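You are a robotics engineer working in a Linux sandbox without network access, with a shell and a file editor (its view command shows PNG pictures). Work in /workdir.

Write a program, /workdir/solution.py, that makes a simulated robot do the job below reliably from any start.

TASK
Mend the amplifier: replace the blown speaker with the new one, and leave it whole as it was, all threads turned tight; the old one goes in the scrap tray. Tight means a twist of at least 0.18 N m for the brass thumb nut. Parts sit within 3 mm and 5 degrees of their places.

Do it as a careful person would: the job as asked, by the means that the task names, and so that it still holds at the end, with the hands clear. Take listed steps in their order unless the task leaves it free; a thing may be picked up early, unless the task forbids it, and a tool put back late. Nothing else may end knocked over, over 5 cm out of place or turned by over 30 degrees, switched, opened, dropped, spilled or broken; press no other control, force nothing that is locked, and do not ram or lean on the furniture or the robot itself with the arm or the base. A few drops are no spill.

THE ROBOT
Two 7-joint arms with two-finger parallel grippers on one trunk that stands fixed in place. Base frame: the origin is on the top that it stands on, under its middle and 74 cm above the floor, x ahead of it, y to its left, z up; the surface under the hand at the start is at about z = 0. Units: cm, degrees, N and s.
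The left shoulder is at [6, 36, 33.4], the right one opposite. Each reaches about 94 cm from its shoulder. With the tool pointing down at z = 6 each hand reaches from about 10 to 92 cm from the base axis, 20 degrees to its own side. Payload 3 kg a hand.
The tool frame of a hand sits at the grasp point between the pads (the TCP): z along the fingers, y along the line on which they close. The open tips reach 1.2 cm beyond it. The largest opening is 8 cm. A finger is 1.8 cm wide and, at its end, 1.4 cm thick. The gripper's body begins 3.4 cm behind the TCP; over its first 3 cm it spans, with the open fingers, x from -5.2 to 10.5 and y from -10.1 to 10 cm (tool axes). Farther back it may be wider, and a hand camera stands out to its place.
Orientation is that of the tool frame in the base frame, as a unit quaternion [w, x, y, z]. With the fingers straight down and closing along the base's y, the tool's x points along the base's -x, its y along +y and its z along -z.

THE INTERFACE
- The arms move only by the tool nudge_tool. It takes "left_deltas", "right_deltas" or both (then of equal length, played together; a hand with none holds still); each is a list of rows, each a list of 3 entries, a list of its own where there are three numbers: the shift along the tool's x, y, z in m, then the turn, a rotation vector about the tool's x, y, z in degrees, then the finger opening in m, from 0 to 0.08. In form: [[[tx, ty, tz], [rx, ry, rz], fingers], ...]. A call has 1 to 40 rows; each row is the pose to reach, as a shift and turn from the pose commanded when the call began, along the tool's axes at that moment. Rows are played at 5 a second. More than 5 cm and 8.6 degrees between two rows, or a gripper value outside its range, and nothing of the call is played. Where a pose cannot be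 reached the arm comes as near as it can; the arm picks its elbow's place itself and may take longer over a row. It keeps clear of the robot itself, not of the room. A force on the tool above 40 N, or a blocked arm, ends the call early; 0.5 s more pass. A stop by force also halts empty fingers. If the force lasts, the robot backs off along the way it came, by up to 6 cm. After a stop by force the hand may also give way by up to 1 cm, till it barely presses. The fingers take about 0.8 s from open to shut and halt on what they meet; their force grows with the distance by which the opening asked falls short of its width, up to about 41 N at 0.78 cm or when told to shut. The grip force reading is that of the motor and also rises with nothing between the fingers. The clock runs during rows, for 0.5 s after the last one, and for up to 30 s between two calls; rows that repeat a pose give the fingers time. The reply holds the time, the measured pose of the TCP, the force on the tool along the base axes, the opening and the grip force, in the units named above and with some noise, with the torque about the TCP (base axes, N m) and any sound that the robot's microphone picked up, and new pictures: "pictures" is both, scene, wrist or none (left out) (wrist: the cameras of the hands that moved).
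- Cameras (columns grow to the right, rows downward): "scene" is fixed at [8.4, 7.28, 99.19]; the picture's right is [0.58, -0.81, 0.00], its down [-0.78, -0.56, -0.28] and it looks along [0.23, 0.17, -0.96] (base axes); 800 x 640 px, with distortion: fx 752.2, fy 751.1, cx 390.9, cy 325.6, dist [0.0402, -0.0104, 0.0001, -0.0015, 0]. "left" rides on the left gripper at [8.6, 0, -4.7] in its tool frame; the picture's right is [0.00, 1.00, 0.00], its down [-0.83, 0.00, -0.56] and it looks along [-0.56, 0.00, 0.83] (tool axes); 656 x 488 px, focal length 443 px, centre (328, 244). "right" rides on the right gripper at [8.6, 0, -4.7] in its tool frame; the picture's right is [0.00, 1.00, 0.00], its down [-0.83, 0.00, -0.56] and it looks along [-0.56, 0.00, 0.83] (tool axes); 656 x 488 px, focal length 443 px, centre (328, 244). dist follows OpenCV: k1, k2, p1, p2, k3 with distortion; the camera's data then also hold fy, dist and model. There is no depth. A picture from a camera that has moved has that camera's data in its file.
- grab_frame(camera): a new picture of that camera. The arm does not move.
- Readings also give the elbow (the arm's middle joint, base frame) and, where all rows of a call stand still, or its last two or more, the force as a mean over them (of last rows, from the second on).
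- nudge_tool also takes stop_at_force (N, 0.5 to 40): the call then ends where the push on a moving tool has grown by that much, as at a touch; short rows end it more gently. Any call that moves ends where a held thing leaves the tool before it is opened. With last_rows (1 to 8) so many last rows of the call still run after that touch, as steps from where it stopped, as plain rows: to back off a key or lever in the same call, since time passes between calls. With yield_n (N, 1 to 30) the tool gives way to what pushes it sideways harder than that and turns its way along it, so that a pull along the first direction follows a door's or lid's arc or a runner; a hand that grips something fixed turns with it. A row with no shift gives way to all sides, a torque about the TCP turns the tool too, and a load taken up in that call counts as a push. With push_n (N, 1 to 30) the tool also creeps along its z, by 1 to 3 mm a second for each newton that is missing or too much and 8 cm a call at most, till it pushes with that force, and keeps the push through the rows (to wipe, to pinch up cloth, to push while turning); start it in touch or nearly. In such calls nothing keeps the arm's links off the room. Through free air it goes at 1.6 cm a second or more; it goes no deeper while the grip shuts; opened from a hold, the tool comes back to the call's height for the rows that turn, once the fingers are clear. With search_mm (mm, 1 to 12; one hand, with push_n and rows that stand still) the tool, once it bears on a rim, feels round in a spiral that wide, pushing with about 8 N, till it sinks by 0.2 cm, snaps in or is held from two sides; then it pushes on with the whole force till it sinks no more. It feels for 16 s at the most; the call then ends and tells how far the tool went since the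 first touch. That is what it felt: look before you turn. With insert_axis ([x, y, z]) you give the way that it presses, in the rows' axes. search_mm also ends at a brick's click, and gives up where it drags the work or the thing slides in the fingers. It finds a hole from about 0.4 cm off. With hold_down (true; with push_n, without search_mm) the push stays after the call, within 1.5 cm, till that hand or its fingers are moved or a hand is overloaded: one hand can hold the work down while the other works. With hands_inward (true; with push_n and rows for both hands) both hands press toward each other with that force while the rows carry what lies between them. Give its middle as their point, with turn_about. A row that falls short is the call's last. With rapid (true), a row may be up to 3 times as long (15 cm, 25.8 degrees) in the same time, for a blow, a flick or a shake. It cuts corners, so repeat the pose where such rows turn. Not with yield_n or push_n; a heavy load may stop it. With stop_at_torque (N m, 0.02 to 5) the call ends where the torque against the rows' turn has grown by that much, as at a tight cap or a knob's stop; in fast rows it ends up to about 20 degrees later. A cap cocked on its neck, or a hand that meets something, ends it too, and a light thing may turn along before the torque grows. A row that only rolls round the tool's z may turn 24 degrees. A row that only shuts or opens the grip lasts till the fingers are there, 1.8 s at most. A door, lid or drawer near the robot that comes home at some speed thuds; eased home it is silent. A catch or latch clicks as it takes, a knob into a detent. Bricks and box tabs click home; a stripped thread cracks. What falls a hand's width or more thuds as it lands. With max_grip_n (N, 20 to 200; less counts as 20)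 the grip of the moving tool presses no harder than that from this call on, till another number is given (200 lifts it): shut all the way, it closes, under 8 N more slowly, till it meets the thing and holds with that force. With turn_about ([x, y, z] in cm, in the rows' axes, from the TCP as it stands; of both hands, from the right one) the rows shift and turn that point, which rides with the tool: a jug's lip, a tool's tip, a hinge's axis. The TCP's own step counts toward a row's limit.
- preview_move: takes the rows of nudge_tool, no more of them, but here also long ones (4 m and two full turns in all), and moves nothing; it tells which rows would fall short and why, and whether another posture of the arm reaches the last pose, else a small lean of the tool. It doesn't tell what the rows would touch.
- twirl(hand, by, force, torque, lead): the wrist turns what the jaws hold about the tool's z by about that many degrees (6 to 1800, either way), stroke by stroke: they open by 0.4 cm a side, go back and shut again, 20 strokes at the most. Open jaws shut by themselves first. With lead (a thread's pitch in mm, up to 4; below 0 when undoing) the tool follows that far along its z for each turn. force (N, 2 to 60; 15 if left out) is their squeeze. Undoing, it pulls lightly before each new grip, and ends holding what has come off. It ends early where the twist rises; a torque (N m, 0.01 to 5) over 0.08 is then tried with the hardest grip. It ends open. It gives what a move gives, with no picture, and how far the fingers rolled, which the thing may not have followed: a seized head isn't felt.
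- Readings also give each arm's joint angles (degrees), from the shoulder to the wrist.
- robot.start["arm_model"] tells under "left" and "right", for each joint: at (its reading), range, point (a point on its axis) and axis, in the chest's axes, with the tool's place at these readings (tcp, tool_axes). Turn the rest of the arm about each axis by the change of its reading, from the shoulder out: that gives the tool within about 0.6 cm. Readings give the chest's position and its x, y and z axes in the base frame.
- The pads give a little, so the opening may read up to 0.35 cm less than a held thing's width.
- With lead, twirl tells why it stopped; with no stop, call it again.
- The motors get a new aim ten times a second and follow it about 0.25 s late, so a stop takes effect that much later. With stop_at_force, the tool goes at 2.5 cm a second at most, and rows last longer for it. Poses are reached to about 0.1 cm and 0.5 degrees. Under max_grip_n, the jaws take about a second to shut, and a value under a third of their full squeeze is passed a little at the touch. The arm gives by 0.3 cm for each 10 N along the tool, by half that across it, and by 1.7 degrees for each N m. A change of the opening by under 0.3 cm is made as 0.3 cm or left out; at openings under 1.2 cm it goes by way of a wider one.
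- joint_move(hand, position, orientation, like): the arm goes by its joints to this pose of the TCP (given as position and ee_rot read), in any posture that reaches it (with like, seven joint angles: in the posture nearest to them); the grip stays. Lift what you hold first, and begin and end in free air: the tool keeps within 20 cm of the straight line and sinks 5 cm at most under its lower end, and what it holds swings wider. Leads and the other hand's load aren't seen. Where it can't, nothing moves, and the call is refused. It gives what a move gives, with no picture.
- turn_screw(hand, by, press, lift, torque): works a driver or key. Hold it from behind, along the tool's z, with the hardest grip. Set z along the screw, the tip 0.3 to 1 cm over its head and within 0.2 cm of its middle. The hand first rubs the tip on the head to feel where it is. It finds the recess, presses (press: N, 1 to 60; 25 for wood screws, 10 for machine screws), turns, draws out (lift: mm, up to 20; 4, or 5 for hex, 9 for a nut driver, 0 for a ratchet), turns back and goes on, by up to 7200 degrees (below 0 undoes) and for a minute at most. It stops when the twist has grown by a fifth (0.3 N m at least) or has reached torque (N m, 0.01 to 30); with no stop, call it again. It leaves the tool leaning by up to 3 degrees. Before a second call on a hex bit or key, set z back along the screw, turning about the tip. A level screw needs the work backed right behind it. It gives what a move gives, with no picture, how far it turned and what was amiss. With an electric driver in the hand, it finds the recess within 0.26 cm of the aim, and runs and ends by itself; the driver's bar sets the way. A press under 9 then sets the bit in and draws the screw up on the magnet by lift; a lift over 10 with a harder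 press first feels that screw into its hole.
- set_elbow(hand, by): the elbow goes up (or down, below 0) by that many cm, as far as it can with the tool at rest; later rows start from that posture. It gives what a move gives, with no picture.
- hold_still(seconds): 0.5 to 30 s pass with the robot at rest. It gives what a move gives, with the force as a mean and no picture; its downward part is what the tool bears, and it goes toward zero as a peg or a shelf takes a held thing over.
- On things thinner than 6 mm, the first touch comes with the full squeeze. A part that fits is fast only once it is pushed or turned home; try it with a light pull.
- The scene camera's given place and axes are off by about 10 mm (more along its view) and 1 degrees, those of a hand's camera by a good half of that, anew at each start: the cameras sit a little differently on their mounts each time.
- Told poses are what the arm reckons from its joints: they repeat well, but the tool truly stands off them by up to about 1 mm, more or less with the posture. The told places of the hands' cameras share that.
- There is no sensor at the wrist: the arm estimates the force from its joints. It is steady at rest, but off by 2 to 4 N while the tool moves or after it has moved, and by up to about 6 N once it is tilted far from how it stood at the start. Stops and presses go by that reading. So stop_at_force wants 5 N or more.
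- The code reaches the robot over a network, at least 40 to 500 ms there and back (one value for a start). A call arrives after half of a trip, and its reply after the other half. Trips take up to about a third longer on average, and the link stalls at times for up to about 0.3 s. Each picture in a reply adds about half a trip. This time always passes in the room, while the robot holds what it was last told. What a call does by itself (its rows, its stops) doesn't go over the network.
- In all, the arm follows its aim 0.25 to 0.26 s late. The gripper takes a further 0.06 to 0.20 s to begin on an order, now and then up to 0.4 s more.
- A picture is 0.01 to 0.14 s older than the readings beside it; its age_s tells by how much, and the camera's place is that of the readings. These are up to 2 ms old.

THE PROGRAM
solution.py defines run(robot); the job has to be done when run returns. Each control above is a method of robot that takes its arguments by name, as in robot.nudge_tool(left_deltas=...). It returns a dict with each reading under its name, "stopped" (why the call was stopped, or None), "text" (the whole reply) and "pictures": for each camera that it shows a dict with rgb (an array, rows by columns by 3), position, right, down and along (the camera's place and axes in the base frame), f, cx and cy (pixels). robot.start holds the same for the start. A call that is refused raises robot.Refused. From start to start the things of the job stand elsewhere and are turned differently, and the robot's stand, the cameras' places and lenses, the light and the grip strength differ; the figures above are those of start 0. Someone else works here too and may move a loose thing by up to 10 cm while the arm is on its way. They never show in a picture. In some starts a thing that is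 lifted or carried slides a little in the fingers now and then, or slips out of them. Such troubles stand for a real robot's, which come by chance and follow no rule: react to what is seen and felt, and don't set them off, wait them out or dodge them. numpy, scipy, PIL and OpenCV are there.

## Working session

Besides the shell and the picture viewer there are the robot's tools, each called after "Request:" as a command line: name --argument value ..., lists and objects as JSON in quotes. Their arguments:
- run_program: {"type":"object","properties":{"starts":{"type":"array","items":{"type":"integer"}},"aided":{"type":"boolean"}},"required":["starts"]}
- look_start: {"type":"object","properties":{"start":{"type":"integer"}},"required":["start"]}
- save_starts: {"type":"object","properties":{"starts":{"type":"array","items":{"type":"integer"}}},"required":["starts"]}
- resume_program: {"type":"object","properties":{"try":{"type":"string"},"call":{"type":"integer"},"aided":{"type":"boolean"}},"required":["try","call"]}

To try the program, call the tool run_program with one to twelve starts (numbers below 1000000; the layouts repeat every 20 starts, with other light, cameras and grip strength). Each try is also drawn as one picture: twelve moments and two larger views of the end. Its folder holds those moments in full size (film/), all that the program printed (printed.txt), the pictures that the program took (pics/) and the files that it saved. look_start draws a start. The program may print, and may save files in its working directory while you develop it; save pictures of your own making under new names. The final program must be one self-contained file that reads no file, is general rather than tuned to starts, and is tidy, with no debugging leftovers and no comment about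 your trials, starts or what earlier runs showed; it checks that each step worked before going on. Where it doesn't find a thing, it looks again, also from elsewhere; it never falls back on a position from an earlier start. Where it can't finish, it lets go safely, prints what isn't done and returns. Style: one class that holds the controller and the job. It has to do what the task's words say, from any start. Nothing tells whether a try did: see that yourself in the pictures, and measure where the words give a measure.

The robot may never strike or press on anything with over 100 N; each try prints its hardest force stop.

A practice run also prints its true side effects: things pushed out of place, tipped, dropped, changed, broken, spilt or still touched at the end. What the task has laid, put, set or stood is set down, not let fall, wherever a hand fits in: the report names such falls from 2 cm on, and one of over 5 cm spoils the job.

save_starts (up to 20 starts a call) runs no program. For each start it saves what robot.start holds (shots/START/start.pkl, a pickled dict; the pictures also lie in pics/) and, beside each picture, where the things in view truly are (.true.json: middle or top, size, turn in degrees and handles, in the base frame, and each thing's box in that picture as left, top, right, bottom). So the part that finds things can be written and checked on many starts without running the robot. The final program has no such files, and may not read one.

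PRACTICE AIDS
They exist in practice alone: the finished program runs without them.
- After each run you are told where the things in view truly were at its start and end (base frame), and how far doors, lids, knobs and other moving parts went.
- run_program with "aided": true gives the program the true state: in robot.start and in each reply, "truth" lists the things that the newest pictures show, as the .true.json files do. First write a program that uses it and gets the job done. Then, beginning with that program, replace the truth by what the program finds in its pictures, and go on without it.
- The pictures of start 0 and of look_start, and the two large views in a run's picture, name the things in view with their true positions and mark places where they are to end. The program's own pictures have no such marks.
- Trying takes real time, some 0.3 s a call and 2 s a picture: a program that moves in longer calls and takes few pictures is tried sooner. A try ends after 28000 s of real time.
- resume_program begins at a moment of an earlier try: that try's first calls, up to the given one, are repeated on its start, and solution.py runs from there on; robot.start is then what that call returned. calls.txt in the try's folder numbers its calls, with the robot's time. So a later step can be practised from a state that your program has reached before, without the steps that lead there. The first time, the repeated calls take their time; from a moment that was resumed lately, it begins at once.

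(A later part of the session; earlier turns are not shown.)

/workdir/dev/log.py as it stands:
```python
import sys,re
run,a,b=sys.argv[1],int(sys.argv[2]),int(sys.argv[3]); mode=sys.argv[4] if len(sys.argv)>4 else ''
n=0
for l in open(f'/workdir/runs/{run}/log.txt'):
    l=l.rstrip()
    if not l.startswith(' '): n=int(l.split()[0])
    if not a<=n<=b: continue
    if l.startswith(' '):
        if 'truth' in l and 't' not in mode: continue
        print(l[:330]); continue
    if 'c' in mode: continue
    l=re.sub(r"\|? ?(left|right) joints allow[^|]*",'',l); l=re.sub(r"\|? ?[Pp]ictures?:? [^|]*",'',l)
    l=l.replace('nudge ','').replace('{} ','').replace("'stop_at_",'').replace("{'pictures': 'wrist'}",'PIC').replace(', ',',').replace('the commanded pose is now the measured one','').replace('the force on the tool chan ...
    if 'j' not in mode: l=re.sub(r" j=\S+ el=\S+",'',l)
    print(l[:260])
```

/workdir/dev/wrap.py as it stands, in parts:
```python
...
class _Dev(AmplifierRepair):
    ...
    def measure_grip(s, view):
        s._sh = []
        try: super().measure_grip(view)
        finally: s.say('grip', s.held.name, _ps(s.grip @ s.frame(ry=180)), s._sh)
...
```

```bash
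cd /workdir && sed -i 's/try: super().measure_grip(view)/try: return super().measure_grip(view)/' dev/wrap.py && cat runs/020_start2/printed.txt | head -50; python dev/log.py 020_start2 88 118 tj
```

```text
drop 28 5.0 12.5 call 89
   landed [([30.0, 25.8, 8.6], -90.0, 0), ([27.4, 5.3, 1.5], 56.0, 180)]
at call 117 put_aside: The fingers missed the thumb nut.
at call 133 put_aside: The fingers missed the thumb nut.
at call 148 put_aside: The fingers missed the thumb nut.
at call 162 put_aside: The fingers missed the thumb nut.
   back 204 [([30.0, 25.8, 8.6], -90.0, 0), ([26.1, -4.1, 1.5], -24.0, 180)]
drop 26 6.9 12.5 call 214
   landed [([30.0, 25.8, 8.6], -90.0, 0), ([25.8, 3.2, 1.5], -23.0, 180)]
at call 226 put_aside: The fingers missed the thumb nut.
at call 240 put_aside: The fingers missed the thumb nut.
at call 254 put_aside: The fingers missed the thumb nut.
at call 269 put_aside: The fingers missed the thumb nut.
at call 284 put_aside: The fingers missed the thumb nut.
at call 298 put_aside: The fingers missed the thumb nut.
at call 312 put_aside: The fingers missed the thumb nut.
at call 327 put_aside: The fingers missed the thumb nut.
   back 369 [([30.0, 25.8, 8.6], -90.0, 0), ([26.1, -4.0, 1.5], -56.0, 180)]
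drop 22.4 14 12.5 call 379
   landed [([30.0, 25.8, 8.6], -90.0, 0), ([18.5, 14.1, 1.5], -54.0, 180)]
   back 421 [([30.0, 25.8, 8.6], -90.0, 0), ([26.1, -4.1, 1.5], -127.0, 180)]
drop 22.6 20 12.5 call 431
   landed [([30.0, 25.8, 8.6], -90.0, 0), ([18.5, 20.1, 1.5], -126.0, 180)]
at call 445 put_aside: The arm was stopped on its way.
at call 448 put_aside: The arm was stopped on its way.
at call 449 put_aside: The arm was stopped on its way.
at call 450 put_aside: The arm was stopped on its way.
at call 451 put_aside: The arm was stopped on its way.
at call 452 put_aside: The arm was stopped on its way.
at call 453 put_aside: The arm was stopped on its way.
at call 454 put_aside: The arm was stopped on its way.
at call 455 put_aside: The arm was stopped on its way.
at call 456 put_aside: The arm was stopped on its way.
at call 457 put_aside: The arm was stopped on its way.
at call 458 put_aside: The arm was stopped on its way.
a step failed again and again
cpu 48
88 t=196.4 r n=4 p=[28.03,5.04,12.56] F=[-0.5,0.1,-1.0] M=[-0.04,-0.17,0.02] gap=2.46 g=37.6 j=[12,13,48,144,-20,29,-104] el=[17,-28,63]
89 t=197.9 r n=3 p=[28.01,5.03,12.61] F=[-0.6,0.0,-0.7] M=[-0.05,-0.14,0.0] gap=3.66 g=0.0 j=[12,12,48,144,-19,29,-105] el=[17,-28,63]
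   # STEP put_aside 89
90 t=199.6 r n=5 p=[23.57,5.01,26.16] F=[0.0,0.2,2.3] M=[-0.08,-0.02,-0.04] gap=3.66 g=0.1 j=[19,-25,56,151,-21,36,-90] el=[-5,-33,64]
91 t=200.5 r n=1 PIC p=[23.53,5.02,26.19] F=[0.1,0.0,2.3] M=[-0.08,-0.01,-0.05] gap=3.66 g=0.1 j=[19,-25,56,151,-21,36,-90] el=[-5,-33,64]
   # truth [('new spe', [33.7, 50.0, 3.4], -79.0, 0), ('clamp b', [30.0, 19.0, 7.6], -90.0, 0), ('brass t', [30.0, 25.8, 8.6], -90.0, 0), ('brass t', [27.4, 5.3, 1.5], 56.0, 180), ('blown s', [30.4, 19.0, 4.6], -90.0, 0), ('practic', [32.6, 19.0, 4.9], -90.0, 0)]
   # spot thumb nut True [27.43  5.25  1.19][ 0.  0. -0.] ['0.97/64']
92 t=202.4 r n=4 p=[23.42,5.04,38.03] F=[-1.1,-1.6,2.1] M=[0.07,-0.18,-0.05] gap=3.66 g=0.0 j=[30,-34,43,142,-12,52,-104] el=[-8,-37,63]
93 t=208.6 r n=27 p=[39.93,-23.18,38.05] F=[0.2,1.8,0.8] M=[-0.16,0.06,-0.05] gap=3.66 g=0.1 j=[-19,-43,32,144,22,74,1] el=[-8,-27,61]
94 t=212.8 l n=18 p=[35.79,16.41,44.53] F=[1.8,1.1,-0.2] M=[-0.02,0.21,0.01] gap=8.01 g=0.1 j=[-10,-18,38,115,5,113,-9] el=[4,30,66]
95 t=213.8 l n=1 PIC p=[35.8,16.43,44.52] F=[2.1,1.2,-0.3] M=[-0.01,0.22,0.02] gap=8.01 g=0.1 j=[-10,-18,38,115,5,113,-9] el=[4,30,66]
   # truth [('new spe', [33.7, 50.0, 3.4], -79.0, 0), ('clamp b', [30.0, 19.0, 7.6], -90.0, 0), ('brass t', [30.0, 25.8, 8.6], -90.0, 0), ('brass t', [27.4, 5.3, 1.5], 56.0, 180), ('blown s', [30.4, 19.0, 4.6], -90.0, 0), ('practic', [32.6, 19.0, 4.9], -90.0, 0)]
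   # spot cabinet True [29.88 18.66  0.45][-0.1  0.2  0.3] ['0.97/216']
   # mount [ 0.    0.   -0.41 -0.    0.01  0.  ] [29.91 18.68  0.85][0.  0.  0.3] [0.11]
96 t=216.2 l n=7 p=[35.57,16.23,25.36] F=[1.1,-1.7,0.9] M=[0.11,-0.06,-0.15] gap=8.01 g=0.0 j=[-8,-7,41,135,3,85,-4] el=[9,31,66]
97 t=217.1 l n=1 PIC p=[35.56,16.23,25.37] F=[1.1,-1.5,0.9] M=[0.09,-0.08,-0.07] gap=8.01 g=0.1 j=[-8,-7,41,135,3,85,-4] el=[9,31,66]
   # truth [('new spe', [33.7, 50.0, 3.4], -79.0, 0), ('clamp b', [30.0, 19.0, 7.6], -90.0, 0), ('brass t', [30.0, 25.8, 8.6], -90.0, 0), ('brass t', [27.4, 5.3, 1.5], 56.0, 180), ('blown s', [30.4, 19.0, 4.6], -90.0, 0), ('practic', [32.6, 19.0, 4.9], -90.0, 0)]
   # spot cabinet True [30.01 18.75  0.85][-0.1  0.6  0.4] ['0.97/216']
   # mount [-0.01  0.02 -0.43 -0.26  0.44  0.01] [30.3  18.85  0.85][0.  0.  0.3] [0.14, 0.34]
98 t=220.6 l n=13 p=[31.98,18.45,26.03] F=[-0.3,-0.9,-0.4] M=[0.22,-0.08,0.04] gap=8.01 g=0.0 j=[-11,-42,37,160,42,70,44] el=[-9,28,61]
99 t=221.4 l n=1 PIC p=[31.98,18.46,26.03] F=[-0.1,-0.7,-0.5] M=[0.22,-0.06,0.07] gap=8.01 g=0.1 j=[-11,-42,37,160,42,70,44] el=[-9,28,61]
   # truth [('new spe', [33.7, 50.0, 3.4], -79.0, 0), ('clamp b', [30.0, 19.0, 7.6], -90.0, 0), ('brass t', [30.0, 25.8, 8.6], -90.0, 0), ('brass t', [27.4, 5.3, 1.5], 56.0, 180), ('blown s', [30.4, 19.0, 4.6], -90.0, 0), ('practic', [32.6, 19.0, 4.9], -90.0, 0)]
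   # spot cabinet True [30.12 19.19  0.99][-0.2  0.1  0.4] ['0.99/212']
   # mount [-0.1  -0.27 -0.42 -0.25  0.45  0.03] [30.   18.95  0.85][0.  0.  0.3] [0.13, 0.3, 0.26]
100 t=224.6 l n=11 p=[30.77,19.77,28.9] F=[0.1,0.3,-0.2] M=[-0.04,0.1,-0.02] gap=8.01 g=0.1 j=[0,-37,31,153,16,78,-16] el=[-7,32,63]
101 t=225.4 l n=1 PIC p=[30.78,19.78,28.9] F=[0.1,0.2,-0.2] M=[-0.04,0.1,-0.02] gap=8.01 g=0.0 j=[0,-37,31,153,16,78,-16] el=[-7,32,63]
   # truth [('new spe', [33.7, 50.0, 3.4], -79.0, 0), ('clamp b', [30.0, 19.0, 7.6], -90.0, 0), ('brass t', [30.0, 25.8, 8.6], -90.0, 0), ('brass t', [27.4, 5.3, 1.5], 56.0, 180), ('blown s', [30.4, 19.0, 4.6], -90.0, 0), ('practic', [32.6, 19.0, 4.9], -90.0, 0)]
   # spot cabinet True [30.02 18.93  0.89][-0.1  0.4  0.3] ['0.94/216']
   # mount [-0.15 -0.25 -0.56 -0.27  0.48  0.  ] [30.02 18.91  1.  ][0.  0.  0.4] [0.14, 0.33, 0.26, 0.21]
102 t=229.1 l n=14 p=[35.28,23.9,26.05] F=[-0.2,-0.4,-0.3] M=[0.12,-0.05,0.06] gap=8.01 g=0.0 j=[19,-38,4,165,3,53,-104] el=[-6,39,64]
103 t=230.0 l n=1 PIC p=[35.31,23.95,26.09] F=[0.1,-0.7,-0.4] M=[0.13,-0.06,0.04] gap=8.01 g=0.2 j=[18,-38,4,165,3,53,-104] el=[-6,39,64]
   # truth [('new spe', [33.7, 50.0, 3.4], -79.0, 0), ('clamp b', [30.0, 19.0, 7.6], -90.0, 0), ('brass t', [30.0, 25.8, 8.6], -90.0, 0), ('brass t', [27.4, 5.3, 1.5], 56.0, 180), ('blown s', [30.4, 19.0, 4.6], -90.0, 0), ('practic', [32.6, 19.0, 4.9], -90.0, 0)]
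   # spot cabinet True [30.02 18.99  1.02][0.  0.1 0.4] ['0.93/209']
   # mount [-0.14 -0.25 -0.49 -0.25  0.5   0.06] [30.02 18.93  0.93][0.  0.  0.3] [0.14, 0.33, 0.27, 0.32, 0.27]
104 t=233.1 l n=11 p=[41.25,13.89,32.62] F=[0.5,-1.4,-0.5] M=[0.18,-0.01,0.1] gap=8.01 g=0.1 j=[38,-22,-6,143,-3,60,-174] el=[3,39,66]
105 t=234.0 l n=1 PIC p=[41.24,13.91,32.6] F=[0.6,-1.2,-0.2] M=[0.16,0.0,0.09] gap=8.01 g=0.0 j=[38,-23,-6,143,-3,59,-174] el=[3,40,66]
   # truth [('new spe', [33.7, 50.0, 3.4], -79.0, 0), ('clamp b', [30.0, 19.0, 7.6], -90.0, 0), ('brass t', [30.0, 25.8, 8.6], -90.0, 0), ('brass t', [27.4, 5.3, 1.5], 56.0, 180), ('blown s', [30.4, 19.0, 4.6], -90.0, 0), ('practic', [32.6, 19.0, 4.9], -90.0, 0)]
   # spot cabinet True [30.04 18.84  0.88][-0.  -0.2  0.2] ['0.98/216']
   # mount [-0.1  -0.33 -0.44 -0.37  0.4   0.06] [30.01 18.92  0.88][0.  0.  0.3] [0.19, 0.37, 0.23, 0.36, 0.29, 0.38]
106 t=235.4 l n=3 p=[36.76,16.39,25.21] F=[-0.1,-1.1,2.4] M=[0.22,-0.19,0.14] gap=8.01 g=0.1 j=[38,-26,-6,158,-4,48,-173] el=[1,41,65]
107 t=236.3 l n=1 PIC p=[36.82,16.38,25.23] F=[-1.0,-1.1,2.8] M=[0.16,-0.19,0.03] gap=8.01 g=0.1 j=[38,-26,-6,158,-4,48,-173] el=[1,41,65]
   # truth [('new spe', [33.7, 50.0, 3.4], -79.0, 0), ('clamp b', [30.0, 19.0, 7.6], -90.0, 0), ('brass t', [30.0, 25.8, 8.6], -90.0, 0), ('brass t', [27.4, 5.3, 1.5], 56.0, 180), ('blown s', [30.4, 19.0, 4.6], -90.0, 0), ('practic', [32.6, 19.0, 4.9], -90.0, 0)]
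   # spot cabinet True [30.03 18.9   0.9 ][ 0.1 -0.1  0.2] ['0.85/211']
   # mount [-0.11 -0.33 -0.43 -0.38  0.42  0.09] [30.01 18.91  0.88][0.  0.  0.3] [0.17, 0.4, 0.2, 0.34, 0.23, 0.35, 0.15]
108 t=239.7 l n=12 p=[23.54,2.94,26.16] F=[0.2,1.2,0.1] M=[-0.08,0.06,-0.15] gap=8.01 g=0.1 j=[21,-33,55,153,-9,54,-75] el=[-9,34,62]
109 t=240.6 l n=1 PIC p=[23.56,2.97,26.14] F=[0.2,1.5,0.2] M=[-0.11,0.06,-0.16] gap=8.01 g=0.1 j=[21,-33,55,153,-9,54,-75] el=[-9,34,62]
   # truth [('new spe', [33.7, 50.0, 3.4], -79.0, 0), ('clamp b', [30.0, 19.0, 7.6], -90.0, 0), ('brass t', [30.0, 25.8, 8.6], -90.0, 0), ('brass t', [27.4, 5.3, 1.5], 56.0, 180), ('blown s', [30.4, 19.0, 4.6], -90.0, 0), ('practic', [32.6, 19.0, 4.9], -90.0, 0)]
   # spot thumb nut True [27.38  5.32  0.98][ 0.  0. -0.] ['1.00/64']
110 t=243.1 l n=7 p=[27.46,5.41,12.2] F=[0.9,-1.3,0.0] M=[0.1,0.11,-0.09] gap=3.57 g=0.1 j=[-49,-28,116,139,2,62,-39] el=[0,18,60]
111 t=245.6 l n=9 {force': 12} p=[27.38,5.28,8.75] F=[-0.8,0.7,3.1] M=[-0.16,0.06,-0.23] gap=3.57 g=0.0 j=[-54,-33,122,139,6,57,-41] el=[-1,15,58]
112 t=246.5 l n=1 PIC p=[27.36,5.28,8.77] F=[-0.5,0.8,3.0] M=[-0.18,0.07,-0.2] gap=3.57 g=0.0 j=[-54,-33,122,139,6,58,-41] el=[0,15,58]
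   # truth [('new spe', [33.7, 50.0, 3.4], -79.0, 0), ('clamp b', [30.0, 19.0, 7.6], -90.0, 0), ('brass t', [30.0, 25.8, 8.6], -90.0, 0), ('brass t', [27.4, 5.3, 1.5], 56.0, 180), ('blown s', [30.4, 19.0, 4.6], -90.0, 0), ('practic', [32.6, 19.0, 4.9], -90.0, 0)]
113 t=250.0 l n=15 {force': 8} p=[27.37,5.18,4.49] F=[0.2,2.1,1.9] M=[-0.22,0.03,-0.17] gap=3.57 g=0.0 j=[-59,-39,129,137,11,53,-42] el=[-1,12,55]| stopped in row 13 (left hand): the force on the tool changed by as much as was asked; the commanded pose now lie
114 t=251.2 l n=5 {force': 8} p=[27.42,5.25,4.36] F=[0.5,1.1,0.3] M=[-0.06,0.02,-0.12] gap=3.57 g=0.1 j=[-59,-39,129,137,11,53,-43] el=[-1,12,55]| stopped in row 3 (left hand): the force on the tool changed by as much as was asked; the commanded pose now lies 
115 t=252.4 l n=4 {force': 8} p=[27.43,5.28,4.28] F=[0.7,0.6,-0.7] M=[0.14,0.07,-0.02] gap=3.57 g=0.1 j=[-60,-39,129,137,11,53,-43] el=[-1,12,55]| stopped in row 2 (left hand): the force on the tool changed by as much as was asked; the commanded pose now lies 
116 t=253.6 l n=4 {force': 8} p=[27.38,5.25,4.22] F=[0.8,1.2,-0.1] M=[-0.11,0.15,-0.15] gap=3.57 g=0.2 j=[-60,-39,129,137,12,53,-43] el=[-1,12,54]| stopped in row 3 (left hand): the force on the tool changed by as much as was asked; the commanded pose now lies
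117 t=254.7 l n=2 p=[27.34,5.28,10.13] F=[0.8,-1.0,1.8] M=[0.01,0.12,-0.03] gap=3.57 g=0.2 j=[-51,-31,119,139,5,59,-41] el=[-1,16,58]
   # TROUBLE LookupError('the fingers missed the thumb nut')
   # STEP put_aside 117
118 t=257.2 l n=10 p=[27.39,5.12,32.97] F=[1.0,1.0,-1.8] M=[0.08,0.06,-0.1] gap=3.57 g=0.1 j=[-5,-24,66,130,-6,90,-46] el=[-3,28,64] left hand out of reach,approached as far as the arm can: row 9 (row 9: the arm would meet the other arm; short by 2.3 cm and 0.
```

```bash
cd /workdir && python dev/log.py 020_start2 432 462 tj
```

```text
432 t=978.8 r n=6 p=[31.77,14.74,24.31] F=[-0.9,1.2,-1.0] M=[-0.14,0.01,-0.01] gap=3.57 g=0.1 j=[45,10,19,120,-4,51,-84] el=[14,-25,63]
433 t=979.7 r n=1 PIC p=[31.74,14.78,24.3] F=[-1.0,1.1,-0.6] M=[-0.14,0.01,-0.03] gap=3.57 g=0.1 j=[45,10,19,120,-4,51,-84] el=[14,-25,63]
   # truth [('new spe', [33.7, 50.0, 3.4], -79.0, 0), ('clamp b', [30.0, 19.0, 7.6], -90.0, 0), ('brass t', [30.0, 25.8, 8.6], -90.0, 0), ('brass t', [18.5, 20.1, 1.5], -126.0, 180), ('blown s', [30.4, 19.0, 4.6], -90.0, 0), ('practic', [32.6, 19.0, 4.9], -90.0, 0)]
   # spot thumb nut False [22.81 20.06  0.91][-0.  0. -0.] ['0.45/64', '0.14/64', '0.12/64', '0.22/51', '0.92/64', '0.08/64', '0.43/46', '0.23/64', '0.06/64']
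   # spot thumb nut False [22.31 20.    0.93][ 0.  -0.   1.1] ['0.38/40', '0.20/40', '0.35/40', '0.33/40', '0.20/40']
434 t=984.3 r n=5 p=[37.51,11.29,34.33] F=[0.1,0.7,0.4] M=[-0.11,0.16,-0.09] gap=3.57 g=0.0 j=[40,3,17,113,-1,64,-93] el=[12,-28,64]
435 t=985.2 r n=1 PIC p=[37.5,11.32,34.3] F=[-0.1,0.5,0.6] M=[-0.1,0.15,-0.1] gap=3.57 g=0.2 j=[40,3,17,113,-1,64,-93] el=[12,-28,64]
   # truth [('new spe', [33.7, 50.0, 3.4], -79.0, 0), ('clamp b', [30.0, 19.0, 7.6], -90.0, 0), ('brass t', [30.0, 25.8, 8.6], -90.0, 0), ('brass t', [18.5, 20.1, 1.5], -126.0, 180), ('blown s', [30.4, 19.0, 4.6], -90.0, 0), ('practic', [32.6, 19.0, 4.9], -90.0, 0)]
   # spot thumb nut False [22.23 19.43  0.9 ][-0.  0. -0.] ['0.45/64', '0.27/64', '0.14/64', '0.16/64', '0.19/64', '0.92/64', '0.16/64', '0.41/64', '0.17/64']
   # spot thumb nut False [22.18 20.    0.94][ 0. -0.  0.] ['0.35/40', '0.40/40', '0.28/40', '0.50/40', '0.20/40']
436 t=991.0 r n=7 p=[34.51,29.1,29.34] F=[0.7,0.9,0.3] M=[-0.1,0.04,-0.07] gap=3.57 g=0.0 j=[53,32,17,80,-10,70,-78] el=[18,-16,56]
437 t=991.8 r n=1 PIC p=[34.52,29.06,29.34] F=[0.6,1.0,0.2] M=[-0.12,0.07,-0.09] gap=3.57 g=0.1 j=[53,32,17,80,-10,69,-78] el=[18,-16,56]
   # truth [('new spe', [33.7, 50.0, 3.4], -79.0, 0), ('clamp b', [30.0, 19.0, 7.6], -90.0, 0), ('brass t', [30.0, 25.8, 8.6], -90.0, 0), ('brass t', [18.5, 20.1, 1.5], -126.0, 180), ('blown s', [30.4, 19.0, 4.6], -90.0, 0), ('practic', [32.6, 19.0, 4.9], -90.0, 0)]
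   # spot thumb nut False [22.3  20.05  0.94][-0. -0. -0.] ['0.14/51', '0.22/64', '0.09/64', '0.25/53', '0.25/64', '0.15/48', '0.16/64', '0.06/64', '0.05/64']
   # spot thumb nut False [22.29 20.    0.94][ 0.  -0.   0.7] ['0.55/29', '0.17/40', '0.62/40', '0.42/40', '0.20/40']
438 t=997.1 r n=10 p=[18.98,6.09,32.27] F=[-1.4,-0.1,1.7] M=[0.0,-0.13,0.02] gap=3.57 g=0.0 j=[61,-10,23,132,-28,74,-55] el=[4,-33,66]
439 t=998.0 r n=1 PIC p=[18.99,6.13,32.27] F=[-1.5,-0.2,1.9] M=[0.04,-0.15,0.02] gap=3.57 g=0.1 j=[61,-10,23,132,-28,74,-55] el=[4,-33,66]
   # truth [('new spe', [33.7, 50.0, 3.4], -79.0, 0), ('clamp b', [30.0, 19.0, 7.6], -90.0, 0), ('brass t', [30.0, 25.8, 8.6], -90.0, 0), ('brass t', [18.5, 20.1, 1.5], -126.0, 180), ('blown s', [30.4, 19.0, 4.6], -90.0, 0), ('practic', [32.6, 19.0, 4.9], -90.0, 0)]
   # spot thumb nut True [18.35 20.27  0.9 ][ 0.1 -0.  -0. ] ['0.41/51', '0.74/31', '0.25/64', '0.17/64', '0.98/45', '0.36/33', '0.31/64', '0.08/64', '0.08/64']
440 t=999.9 r n=2 p=[18.97,6.17,38.0] F=[-0.7,-0.4,0.2] M=[0.09,-0.21,-0.11] gap=3.57 g=0.0 j=[61,-14,23,127,-26,81,-60] el=[3,-35,66]
441 t=1005.4 r n=24 p=[40.0,-23.13,38.04] F=[0.0,0.5,1.1] M=[-0.06,0.06,0.04] gap=3.57 g=0.0 j=[21,-35,0,145,0,70,21] el=[-5,-40,64]
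442 t=1009.8 l n=18 p=[18.31,15.83,26.1] F=[-0.3,0.4,-0.4] M=[-0.02,0.03,-0.14] gap=3.54 g=0.0 j=[38,-35,31,158,0,83,-31] el=[-7,40,63]
443 t=1010.7 l n=1 PIC p=[18.33,15.82,26.11] F=[-0.1,0.3,-0.3] M=[-0.01,0.04,-0.12] gap=3.54 g=0.1 j=[38,-35,31,158,0,83,-31] el=[-7,40,63]
   # truth [('new spe', [33.7, 50.0, 3.4], -79.0, 0), ('clamp b', [30.0, 19.0, 7.6], -90.0, 0), ('brass t', [30.0, 25.8, 8.6], -90.0, 0), ('brass t', [18.5, 20.1, 1.5], -126.0, 180), ('blown s', [30.4, 19.0, 4.6], -90.0, 0), ('practic', [32.6, 19.0, 4.9], -90.0, 0)]
   # spot thumb nut True [18.57 20.04  1.02][-0. -0. -0.] ['1.00/64']
444 t=1014.0 l n=11 p=[18.5,18.46,17.47] F=[0.7,0.0,-0.7] M=[-0.08,-0.02,0.05] gap=3.54 g=0.1 j=[128,-52,-56,174,-63,92,-16] el=[25,49,56] left hand out of reach,approached as far as the arm can: row 8 (row 8: the arm would meet the robot's body; short by 1.5 
445 t=1014.9 l n=22 {force': 12} p=[18.5,18.47,17.46] F=[0.8,0.1,-0.8] M=[-0.08,-0.02,0.05] gap=3.54 g=0.0 j=[128,-52,-56,174,-63,92,-16] el=[25,49,56] left hand out of reach,approached as far as the arm can: row 1 (row 1: the arm would meet the robot's body; 
   # TROUBLE LookupError('the arm was stopped on its way')
   # STEP put_aside 445
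446 t=1016.3 l n=7 p=[18.46,18.47,23.58] F=[0.3,1.1,-1.7] M=[-0.14,-0.14,-0.18] gap=3.54 g=0.0 j=[124,-60,-44,171,-54,102,-21] el=[24,53,54] left hand out of reach,approached as far as the arm can: row 3 (row 3: the arm would meet the robot's body; short by 2.
447 t=1018.0 l n=23 p=[20.79,23.09,25.16] F=[-1.4,1.7,-1.3] M=[-0.1,-0.1,-0.23] gap=3.54 g=0.2 j=[99,-62,-31,173,-45,98,-28] el=[14,60,54] left hand out of reach,approached as far as the arm can: row 3 (row 3: the arm would meet the robot's body; short by 1.1 
448 t=1023.4 r n=16 p=[25.88,8.07,25.48] F=[-0.4,-2.0,1.3] M=[0.11,0.14,-0.09] gap=3.57 g=0.1 j=[143,-27,-77,137,-30,50,-26] el=[21,-37,62]| stops so far: 1,the hardest at 94 N | stopped in row 16 (left hand): the force on the tool passed its limit at 94 N (th
   # TROUBLE LookupError('the arm was stopped on its way')
   # STEP put_aside 448
449 t=1024.7 r n=2 p=[25.99,8.23,25.07] F=[0.2,-8.0,3.5] M=[0.4,0.03,0.34] gap=3.57 g=0.0 j=[146,-25,-79,136,-29,52,-28] el=[21,-36,63]| stops so far: 2,the hardest at 94 N | stopped in row 2 (right hand): the force on the tool passed its limit at 40 N (the re
   # TROUBLE LookupError('the arm was stopped on its way')
   # STEP put_aside 449
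450 t=1026.0 r n=2 p=[25.91,8.62,24.73] F=[0.5,-5.3,2.0] M=[0.24,0.06,0.23] gap=3.57 g=0.0 j=[147,-26,-80,136,-30,50,-29] el=[21,-36,62]| stops so far: 3,the hardest at 94 N | stopped in row 2 (right hand): the force on the tool passed its limit at 40 N (the r
   # TROUBLE LookupError('the arm was stopped on its way')
   # STEP put_aside 450
451 t=1027.3 r n=2 p=[25.87,8.96,24.62] F=[3.2,-6.5,5.0] M=[0.42,0.3,0.16] gap=3.57 g=0.0 j=[149,-25,-82,136,-30,50,-30] el=[21,-35,62]| stops so far: 4,the hardest at 94 N | stopped in row 2 (right hand): the force on the tool passed its limit at 40 N (the re
   # TROUBLE LookupError('the arm was stopped on its way')
   # STEP put_aside 451
452 t=1028.6 r n=1 p=[25.91,9.44,24.49] F=[0.7,-4.4,2.6] M=[0.29,0.15,0.2] gap=3.57 g=0.0 j=[150,-25,-83,135,-30,50,-31] el=[21,-35,62]| stops so far: 5,the hardest at 94 N | stopped in row 1 (right hand): the force on the tool passed its limit at 50 N (the re
   # TROUBLE LookupError('the arm was stopped on its way')
   # STEP put_aside 452
453 t=1029.8 r n=1 p=[25.82,9.63,24.39] F=[2.0,-0.2,1.9] M=[-0.06,0.22,-0.07] gap=3.57 g=0.1 j=[152,-25,-84,135,-29,50,-32] el=[21,-35,62]| stops so far: 6,the hardest at 94 N | stopped in row 1 (right hand): the force on the tool passed its limit at 40 N (the
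   # TROUBLE LookupError('the arm was stopped on its way')
   # STEP put_aside 453
454 t=1031.1 r n=1 p=[25.72,9.68,24.43] F=[0.3,0.3,2.2] M=[-0.05,0.02,-0.03] gap=3.57 g=0.0 j=[152,-25,-84,134,-29,50,-32] el=[21,-35,63]| stops so far: 7,the hardest at 94 N | stopped in row 1 (left hand): the force on the tool passed its limit at 48 N (the r
   # TROUBLE LookupError('the arm was stopped on its way')
   # STEP put_aside 454
455 t=1032.3 r n=1 p=[25.41,9.8,24.25] F=[17.0,-26.0,-1.6] M=[1.8,1.03,0.58] gap=3.57 g=0.0 j=[150,-27,-84,136,-30,48,-33] el=[22,-35,62]| stops so far: 8,the hardest at 94 N | stopped in row 1 (right hand): the force on the tool passed its limit at 61 N (the 
   # TROUBLE LookupError('the arm was stopped on its way')
   # STEP put_aside 455
456 t=1033.0 r n=1 p=[25.49,9.63,24.19] F=[1.0,0.4,-0.2] M=[0.01,0.06,-0.06] gap=3.57 g=0.1 j=[150,-27,-83,136,-30,47,-33] el=[22,-36,62]| stops so far: 9,the hardest at 94 N | stopped in row 1 (left hand): the arm was blocked (arm near the robot's body); 
   # TROUBLE LookupError('the arm was stopped on its way')
   # STEP put_aside 456
457 t=1034.0 r n=1 p=[25.54,9.59,24.15] F=[1.5,1.0,-0.5] M=[-0.2,0.13,-0.08] gap=3.57 g=0.1 j=[150,-26,-84,136,-30,48,-33] el=[21,-35,62]| stops so far: 10,the hardest at 94 N | stopped in row 1 (right hand): the force on the tool passed its limit at 40 N (the
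   # TROUBLE LookupError('the arm was stopped on its way')
   # STEP put_aside 457
458 t=1035.1 r n=1 p=[25.68,9.48,24.07] F=[1.0,-1.0,0.5] M=[-0.01,0.18,-0.06] gap=3.57 g=0.0 j=[151,-26,-84,136,-30,49,-33] el=[21,-35,62]| stops so far: 11,the hardest at 94 N | stopped in row 1 (right hand): the force on the tool passed its limit at 40 N (th
   # TROUBLE LookupError('the arm was stopped on its way')
459 t=1036.1 r n=1 p=[25.7,9.46,24.07] F=[0.5,0.0,0.4] M=[-0.08,0.1,-0.08] gap=4.68 g=0.0 j=[151,-25,-84,136,-30,49,-33] el=[21,-35,62]| stops so far: 11,the hardest at 94 N
460 t=1037.8 r n=5 p=[25.73,9.51,38.08] F=[-0.8,0.0,0.9] M=[-0.05,-0.03,-0.14] gap=4.68 g=0.0 j=[139,-32,-64,124,-27,70,-33] el=[21,-39,62]| stops so far: 11,the hardest at 94 N
461 t=1041.8 r n=16 p=[39.8,-23.13,38.03] F=[-1.7,-0.1,-0.4] M=[-0.02,-0.05,-0.03] gap=4.68 g=0.0 j=[74,-50,-42,143,-32,80,51] el=[6,-57,58]| stops so far: 11,the hardest at 94 N
```

```bash
cd /workdir && ls runs | wc -l; grep -l "slipped" runs/*/printed.txt | tr '\n' ' '; echo; for f in $(grep -l "slipped" runs/01[3-9]*/log.txt); do echo "== $f"; grep -B4 "TROUBLE.*slipped" $f | grep -v "truth" | cut -c1-170; grep -A8 "TROUBLE.*slipped" $f | grep "# truth" | head -1 | cut -c1-330; done
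```

```text
46
runs/015_start14/printed.txt runs/017_start32/printed.txt runs/017_start33/printed.txt runs/017_start36/printed.txt runs/017_start39/printed.txt runs/019_start30/printed.txt runs/019_start38/printed.txt 
== runs/015_start14/log.txt
190 t=389.4 l nudge n=7 {'stop_at_force': 8} p=[40.23, 45.6, 5.41] F=[0.5, -0.8, -1.5] M=[-0.11, 0.11, 0.08] gap=7.4 g=0.0 j=[11, 11, -20, 162, 26, 8, -26] el=[20, 36, 63
191 t=391.1 l nudge n=1 {} p=[40.25, 45.59, 5.42] F=[-0.7, 0.0, -2.0] M=[-0.1, -0.12, 0.08] gap=5.35 g=38.9 j=[10, 11, -20, 162, 26, 8, -26] el=[20, 36, 63] left joints a
192 t=393.3 l nudge n=7 {'stop_at_force': 14} p=[40.23, 45.59, 8.25] F=[0.6, -0.9, -3.9] M=[0.04, 0.08, 0.02] gap=5.35 g=39.3 j=[18, 4, -31, 164, 9, 13, -14] el=[16, 37, 
193 t=394.7 l nudge n=3 {} p=[40.25, 45.57, 14.96] F=[-0.7, 0.4, -1.4] M=[-0.24, -0.05, 0.04] gap=0.0 g=4.4 j=[16, -14, -36, 164, -18, 28, 5] el=[6, 41, 66] left joints a
   # TROUBLE LookupError('the new speaker slipped out of the fingers')
--
214 t=438.5 l nudge n=4 {} p=[29.82, 18.87, 7.88] F=[0.0, -0.5, -2.1] M=[-0.07, 0.13, 0.03] gap=5.35 g=39.9 j=[104, -7, -81, 172, -40, 12, -66] el=[15, 37, 65] left joint
215 t=440.0 l nudge n=4 {'stop_at_force': 11} p=[29.77, 18.89, 7.01] F=[0.2, -1.5, -3.7] M=[0.04, -0.06, 0.13] gap=5.35 g=39.0 j=[128, -2, -97, 174, -18, 6, -81] el=[14, 
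216 t=441.7 l nudge n=5 {'stop_at_force': 14} p=[29.83, 18.82, 8.73] F=[-0.4, -0.1, -4.1] M=[-0.12, 0.03, -0.07] gap=5.35 g=38.7 j=[96, -11, -74, 172, -45, 15, -63] el=[1
217 t=442.9 l nudge n=3 {} p=[29.84, 18.9, 14.9] F=[-1.0, 0.1, 0.4] M=[-0.19, -0.23, -0.02] gap=2.09 g=0.1 j=[79, -34, -58, 172, -50, 38, -60] el=[10, 51, 62] left joints
   # TROUBLE LookupError('the new speaker slipped out of the fingers')
   # truth [('new spe', [39.9, 45.8, 3.4], 46.0, 0), ('clamp b', [20.2, -2.1, 1.4], -90.0, 0), ('brass t', [25.9, -9.6, 1.5], -52.0, 0), ('brass t', [26.1, -5.1, 1.5], 41.0, 0), ('blown s', [37.6, -3.2, 3.8], -90.0, 0), ('practic', [32.5, 18.9, 4.9], -90.0, 0)]
== runs/017_start32/log.txt
208 t=419.3 l nudge n=1 {} p=[39.01, 43.87, 5.29] F=[-1.6, -3.4, 0.5] M=[0.3, 0.17, 0.08] gap=5.4 g=37.7 j=[-98, -53, 107, 157, 89, 50, 17] el=[18, 11, 50] left joints al
209 t=421.3 l nudge n=7 {'stop_at_force': 14} p=[38.92, 43.82, 8.1] F=[-1.7, -1.1, -4.8] M=[0.11, 0.06, -0.1] gap=5.4 g=38.8 j=[-93, -52, 99, 159, 83, 52, 20] el=[16, 11,
210 t=422.6 l nudge n=3 {} p=[38.92, 43.86, 14.92] F=[1.3, -2.3, -5.5] M=[0.22, 0.27, -0.06] gap=5.4 g=37.8 j=[-82, -54, 82, 161, 70, 59, 26] el=[11, 10, 53] left joints 
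211 t=424.5 l nudge n=31 {} p=[37.02, 38.31, 15.02] F=[-1.2, -1.2, 1.0] M=[0.25, 0.17, 0.04] gap=1.84 g=0.1 j=[-65, -51, 76, 166, 67, 55, -17] el=[3, 11, 55] left joints 
   # TROUBLE LookupError('the new speaker slipped out of the fingers')
   # truth [('new spe', [37.2, 39.6, 3.4], 116.0, 0), ('clamp b', [20.0, -1.1, 1.4], -90.0, 0), ('brass t', [23.8, -8.1, 1.5], -83.0, 0), ('brass t', [26.0, -4.0, 1.5], 13.0, 0), ('blown s', [37.6, -3.2, 3.8], -90.0, 0), ('practic', [32.6, 18.9, 4.9], -90.0, 0)]
== runs/017_start33/log.txt
197 t=405.4 l nudge n=1 {} p=[25.99, 40.43, 5.29] F=[-1.7, 1.2, 0.6] M=[-0.14, -0.19, 0.09] gap=5.35 g=33.0 j=[-102, 6, 74, 174, 44, 33, 14] el=[13, 43, 65] left joints a
198 t=407.5 l nudge n=7 {'stop_at_force': 14} p=[26.02, 40.37, 8.16] F=[-2.1, 0.2, -3.3] M=[-0.1, -0.19, 0.12] gap=5.35 g=33.1 j=[-93, -18, 72, 173, 61, 55, 5] el=[14, 29
199 t=408.7 l nudge n=3 {} p=[26.03, 40.38, 14.94] F=[-1.6, 0.3, -3.4] M=[0.05, -0.3, 0.04] gap=5.35 g=33.3 j=[-79, -42, 56, 174, 58, 80, 9] el=[9, 17, 60] left joints al
200 t=410.7 l nudge n=5 {} p=[39.96, 41.04, 14.84] F=[-2.0, 1.4, -0.6] M=[-0.2, -0.38, 0.09] gap=0.78 g=0.1 j=[-99, -19, 79, 153, 54, 66, 22] el=[15, 28, 64] left joints 
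   # TROUBLE LookupError('the new speaker slipped out of the fingers')
--
276 t=569.9 r nudge n=7 {'stop_at_force': 8} p=[25.84, -3.93, 2.37] F=[-0.3, 0.3, 0.3] M=[0.06, 0.0, 0.1] gap=3.55 g=0.1 j=[43, 19, 9, 156, -31, 6, 82] el=[19, -23, 61] r
277 t=571.0 r nudge n=1 {} p=[25.84, -3.94, 2.38] F=[-0.3, 0.4, 0.3] M=[0.05, 0.0, 0.1] gap=2.5 g=33.1 j=[43, 19, 9, 156, -31, 6, 82] el=[19, -23, 61] right joints allow 
278 t=573.1 r nudge n=7 {'stop_at_force': 14} p=[25.86, -3.98, 5.15] F=[0.4, -1.4, -0.1] M=[0.2, 0.29, -0.01] gap=2.5 g=32.9 j=[35, 13, 17, 158, -24, 10, 76] el=[17, -25,
279 t=574.4 r nudge n=3 {} p=[25.92, -3.91, 12.0] F=[-1.5, -0.4, -1.0] M=[0.26, -0.03, -0.01] gap=1.45 g=0.1 j=[28, -3, 31, 160, 3, 22, 56] el=[9, -30, 65] right joints a
   # TROUBLE LookupError('the thumb nut slipped out of the fingers')
   # truth [('new spe', [39.9, 40.8, 3.4], 142.0, 0), ('clamp b', [20.0, -1.0, 1.4], -90.0, 0), ('brass t', [23.9, -8.0, 1.5], -83.0, 0), ('brass t', [25.9, -4.0, 1.5], -93.0, 0), ('blown s', [37.7, -3.3, 3.8], -90.0, 0), ('practic', [32.6, 18.9, 4.9], -90.0, 0)]
== runs/017_start36/log.txt
269 t=570.9 r nudge n=2 {} p=[26.25, -4.99, 4.88] F=[-1.4, -0.5, 2.8] M=[0.05, -0.48, 0.02] gap=3.56 g=0.0 j=[36, 13, 15, 159, -22, 9, 73] el=[17, -25, 62] right joints a
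270 t=573.0 r nudge n=7 {'stop_at_force': 8} p=[26.18, -5.0, 2.48] F=[-1.7, -0.1, 3.1] M=[0.0, -0.49, -0.05] gap=3.56 g=0.1 j=[43, 18, 8, 157, -28, 5, 78] el=[18, -23, 61
271 t=574.3 r nudge n=1 {} p=[26.18, -4.97, 2.49] F=[-1.2, 0.1, 2.4] M=[-0.07, -0.4, 0.01] gap=2.34 g=32.2 j=[42, 18, 8, 157, -28, 5, 77] el=[18, -23, 61] right joints al
272 t=576.5 r nudge n=7 {'stop_at_force': 14} p=[26.17, -4.97, 5.24] F=[-1.8, 0.1, -0.9] M=[0.02, -0.46, -0.4] gap=1.55 g=0.0 j=[35, 12, 17, 159, -21, 10, 72] el=[17, -26
   # TROUBLE LookupError('the thumb nut slipped out of the fingers')
   # truth [('new spe', [30.4, 18.8, 4.6], -90.0, 0), ('clamp b', [30.0, 18.9, 7.6], -90.0, 0), ('brass t', [29.9, 25.6, 8.8], -32.0, 0), ('brass t', [26.3, -4.9, 1.5], 24.0, 0), ('blown s', [37.6, -3.3, 3.8], -90.0, 0), ('practic', [32.6, 18.9, 4.9], -90.0, 0)]
== runs/017_start39/log.txt
75 t=177.2 l nudge n=2 {} p=[29.83, 12.13, 10.45] F=[-4.1, -0.3, -1.8] M=[-0.03, 0.15, 0.19] gap=2.35 g=41.7 j=[-2, -6, 51, 167, 16, 18, 89] el=[8, 30, 65] left joints al
76 t=179.3 l nudge n=8 {'stop_at_force': 14} p=[29.95, 12.15, 13.38] F=[1.2, 1.6, -0.8] M=[-0.11, 0.15, -0.14] gap=2.35 g=41.5 j=[4, -15, 47, 166, 25, 26, 83] el=[3, 30, 
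77 t=183.7 l nudge n=19 {} p=[22.83, -4.88, 11.96] F=[0.7, 1.6, -0.3] M=[-0.07, 0.25, -0.01] gap=2.35 g=41.6 j=[14, 10, 51, 148, -20, 26, -8] el=[15, 27, 64] left joints 
78 t=184.8 l nudge n=3 {} p=[22.88, -4.96, 6.2] F=[1.4, 0.3, 0.0] M=[0.1, 0.18, -0.02] gap=1.35 g=0.1 j=[24, 22, 37, 145, -38, 22, 5] el=[20, 24, 60] left joints allow a 
   # TROUBLE LookupError('the thumb nut slipped out of the fingers')
--
84 t=191.5 l nudge n=7 {'stop_at_force': 8} p=[22.89, -5.11, 2.58] F=[0.6, 0.8, 0.0] M=[-0.07, 0.18, 0.06] gap=3.55 g=0.0 j=[30, 28, 30, 142, -47, 19, 1] el=[22, 22, 58] 
85 t=192.5 l nudge n=1 {} p=[22.92, -5.1, 2.51] F=[0.7, 0.9, -0.3] M=[0.04, 0.26, 0.01] gap=2.45 g=37.6 j=[30, 28, 29, 142, -47, 19, 1] el=[22, 22, 58] left joints allow 
86 t=194.5 l nudge n=7 {'stop_at_force': 14} p=[22.92, -5.08, 5.32] F=[1.6, 1.6, 0.0] M=[-0.07, 0.24, -0.22] gap=2.45 g=37.8 j=[25, 24, 35, 144, -41, 21, -4] el=[21, 24, 
87 t=195.8 l nudge n=3 {} p=[22.92, -5.11, 12.0] F=[0.7, 0.6, 0.0] M=[0.15, 0.04, -0.21] gap=1.55 g=0.1 j=[12, 11, 53, 148, -20, 27, -18] el=[16, 27, 63] left joints allo
   # TROUBLE LookupError('the thumb nut slipped out of the fingers')
--
94 t=204.5 l nudge n=7 {'stop_at_force': 14} p=[22.96, -5.02, 5.24] F=[0.5, 0.5, -0.5] M=[0.01, 0.1, -0.08] gap=2.35 g=33.7 j=[24, 24, 36, 144, -42, 21, -12] el=[21, 24, 
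95 t=205.7 l nudge n=3 {} p=[22.96, -5.02, 12.05] F=[0.0, 0.8, -1.5] M=[0.03, -0.07, -0.06] gap=2.35 g=34.1 j=[10, 12, 55, 148, -21, 27, -28] el=[16, 28, 63] left joints 
96 t=206.8 l nudge n=3 {} p=[22.88, -4.99, 11.96] F=[0.8, 0.1, -0.6] M=[0.15, 0.02, -0.19] gap=2.35 g=33.7 j=[14, 11, 51, 148, -18, 26, -10] el=[15, 27, 64] left joints a
97 t=207.9 l nudge n=3 {} p=[22.79, -5.06, 6.21] F=[0.7, 1.7, 1.1] M=[-0.2, 0.11, 0.0] gap=1.55 g=0.1 j=[26, 21, 36, 145, -37, 21, 5] el=[20, 24, 60] left joints allow a 
   # TROUBLE LookupError('the thumb nut slipped out of the fingers')
--
104 t=215.8 l nudge n=1 {} p=[22.79, -4.98, 2.46] F=[0.7, 1.7, 1.2] M=[0.01, 0.17, -0.06] gap=2.5 g=39.5 j=[29, 28, 30, 142, -47, 18, -8] el=[23, 22, 58] left joints allo
105 t=217.8 l nudge n=7 {'stop_at_force': 14} p=[22.79, -4.93, 5.21] F=[0.9, 1.5, -1.8] M=[-0.15, -0.03, -0.1] gap=2.5 g=39.5 j=[24, 24, 36, 144, -41, 21, -13] el=[21, 24
106 t=218.9 l nudge n=3 {} p=[22.77, -4.93, 12.09] F=[0.8, 0.6, -1.5] M=[-0.08, 0.11, -0.04] gap=2.5 g=39.9 j=[10, 11, 54, 148, -20, 27, -28] el=[15, 28, 64] left joints 
107 t=220.2 l nudge n=3 {} p=[22.92, -4.95, 11.95] F=[0.8, 1.1, -0.4] M=[-0.02, 0.11, -0.14] gap=1.55 g=0.0 j=[14, 10, 50, 148, -18, 26, -10] el=[15, 27, 64] left joints 
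   # TROUBLE LookupError('the thumb nut slipped out of the fingers')
   # truth [('new spe', [39.2, 46.4, 3.4], 0.0, 0), ('clamp b', [29.9, 19.1, 7.6], -91.0, 0), ('brass t', [30.0, 25.9, 8.6], -90.0, 0), ('brass t', [22.9, -5.1, 1.5], 22.0, 0), ('blown s', [30.3, 19.1, 4.6], -91.0, 0), ('practic', [32.6, 19.1, 4.9], -91.0, 0)]
== runs/019_start30/log.txt
87 t=209.6 r nudge n=2 {} p=[30.07, 25.79, 9.79] F=[-2.8, 2.6, -4.7] M=[-0.07, -0.18, 0.2] gap=2.35 g=34.1 j=[21, 58, 58, 97, -57, 60, -180] el=[31, -19, 46] right joints
88 t=210.8 r nudge n=2 {} p=[30.15, 25.68, 9.99] F=[-1.8, 2.1, -10.2] M=[-0.13, -0.12, 0.11] gap=2.35 g=34.0 j=[21, 58, 58, 97, -57, 59, -180] el=[31, -19, 46] right join
89 t=212.9 r nudge n=7 {'stop_at_force': 14} p=[30.26, 25.62, 13.16] F=[1.3, -3.3, -16.3] M=[-0.27, -0.16, 0.05] gap=2.35 g=33.5 j=[19, 56, 61, 97, -56, 62, -180] el=[31,
90 t=216.5 r nudge n=32 {} p=[27.64, 11.8, 12.76] F=[0.6, 2.1, 0.3] M=[-0.38, -0.07, -0.13] gap=1.34 g=0.2 j=[7, 29, 57, 130, -40, 40, -83] el=[24, -27, 59] right joints 
   # TROUBLE LookupError('the thumb nut slipped out of the fingers')
   # truth [('new spe', [35.3, 45.3, 3.4], -116.0, 0), ('clamp b', [29.1, 7.1, 7.5], -74.0, 0), ('brass t', [27.2, 13.7, 8.7], -12.0, 0), ('brass t', [26.8, -7.2, 1.5], 8.0, 0), ('blown s', [29.5, 7.1, 4.6], -74.0, 0), ('practic', [31.6, 7.9, 4.9], -74.0, 0)]
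== runs/019_start38/log.txt
64 t=163.3 r nudge n=14 {} p=[29.91, 12.11, 10.28] F=[1.9, 0.0, 1.7] M=[0.0, 0.05, -0.08] gap=2.44 g=33.1 j=[22, 27, 40, 128, -31, 34, -180] el=[22, -24, 59] right joints
65 t=164.5 r nudge n=2 {} p=[29.9, 12.11, 10.5] F=[1.6, 0.3, -1.2] M=[0.04, 0.06, -0.06] gap=2.34 g=38.4 j=[22, 27, 40, 128, -30, 35, -181] el=[22, -24, 59] right joints 
66 t=166.9 r nudge n=8 {'stop_at_force': 14} p=[29.94, 12.07, 13.31] F=[-0.7, -0.4, -1.3] M=[-0.04, -0.1, -0.05] gap=2.34 g=38.0 j=[19, 23, 44, 129, -26, 38, -183] el=[21
67 t=170.6 r nudge n=34 {} p=[27.98, 4.6, 12.71] F=[-0.3, 0.6, 1.4] M=[-0.02, 0.02, -0.09] gap=1.52 g=0.1 j=[30, 9, 30, 145, -9, 27, -81] el=[14, -26, 64] right joints al
   # TROUBLE LookupError('the thumb nut slipped out of the fingers')
   # truth [('new spe', [25.6, 40.8, 3.4], 107.0, 0), ('clamp b', [29.9, 18.9, 7.6], -90.0, 0), ('brass t', [30.0, 25.7, 8.6], -90.0, 0), ('brass t', [26.6, 6.3, 2.1], 154.0, 90), ('blown s', [30.4, 18.9, 4.6], -90.0, 0), ('practic', [32.6, 18.9, 4.9], -90.0, 0)]
```

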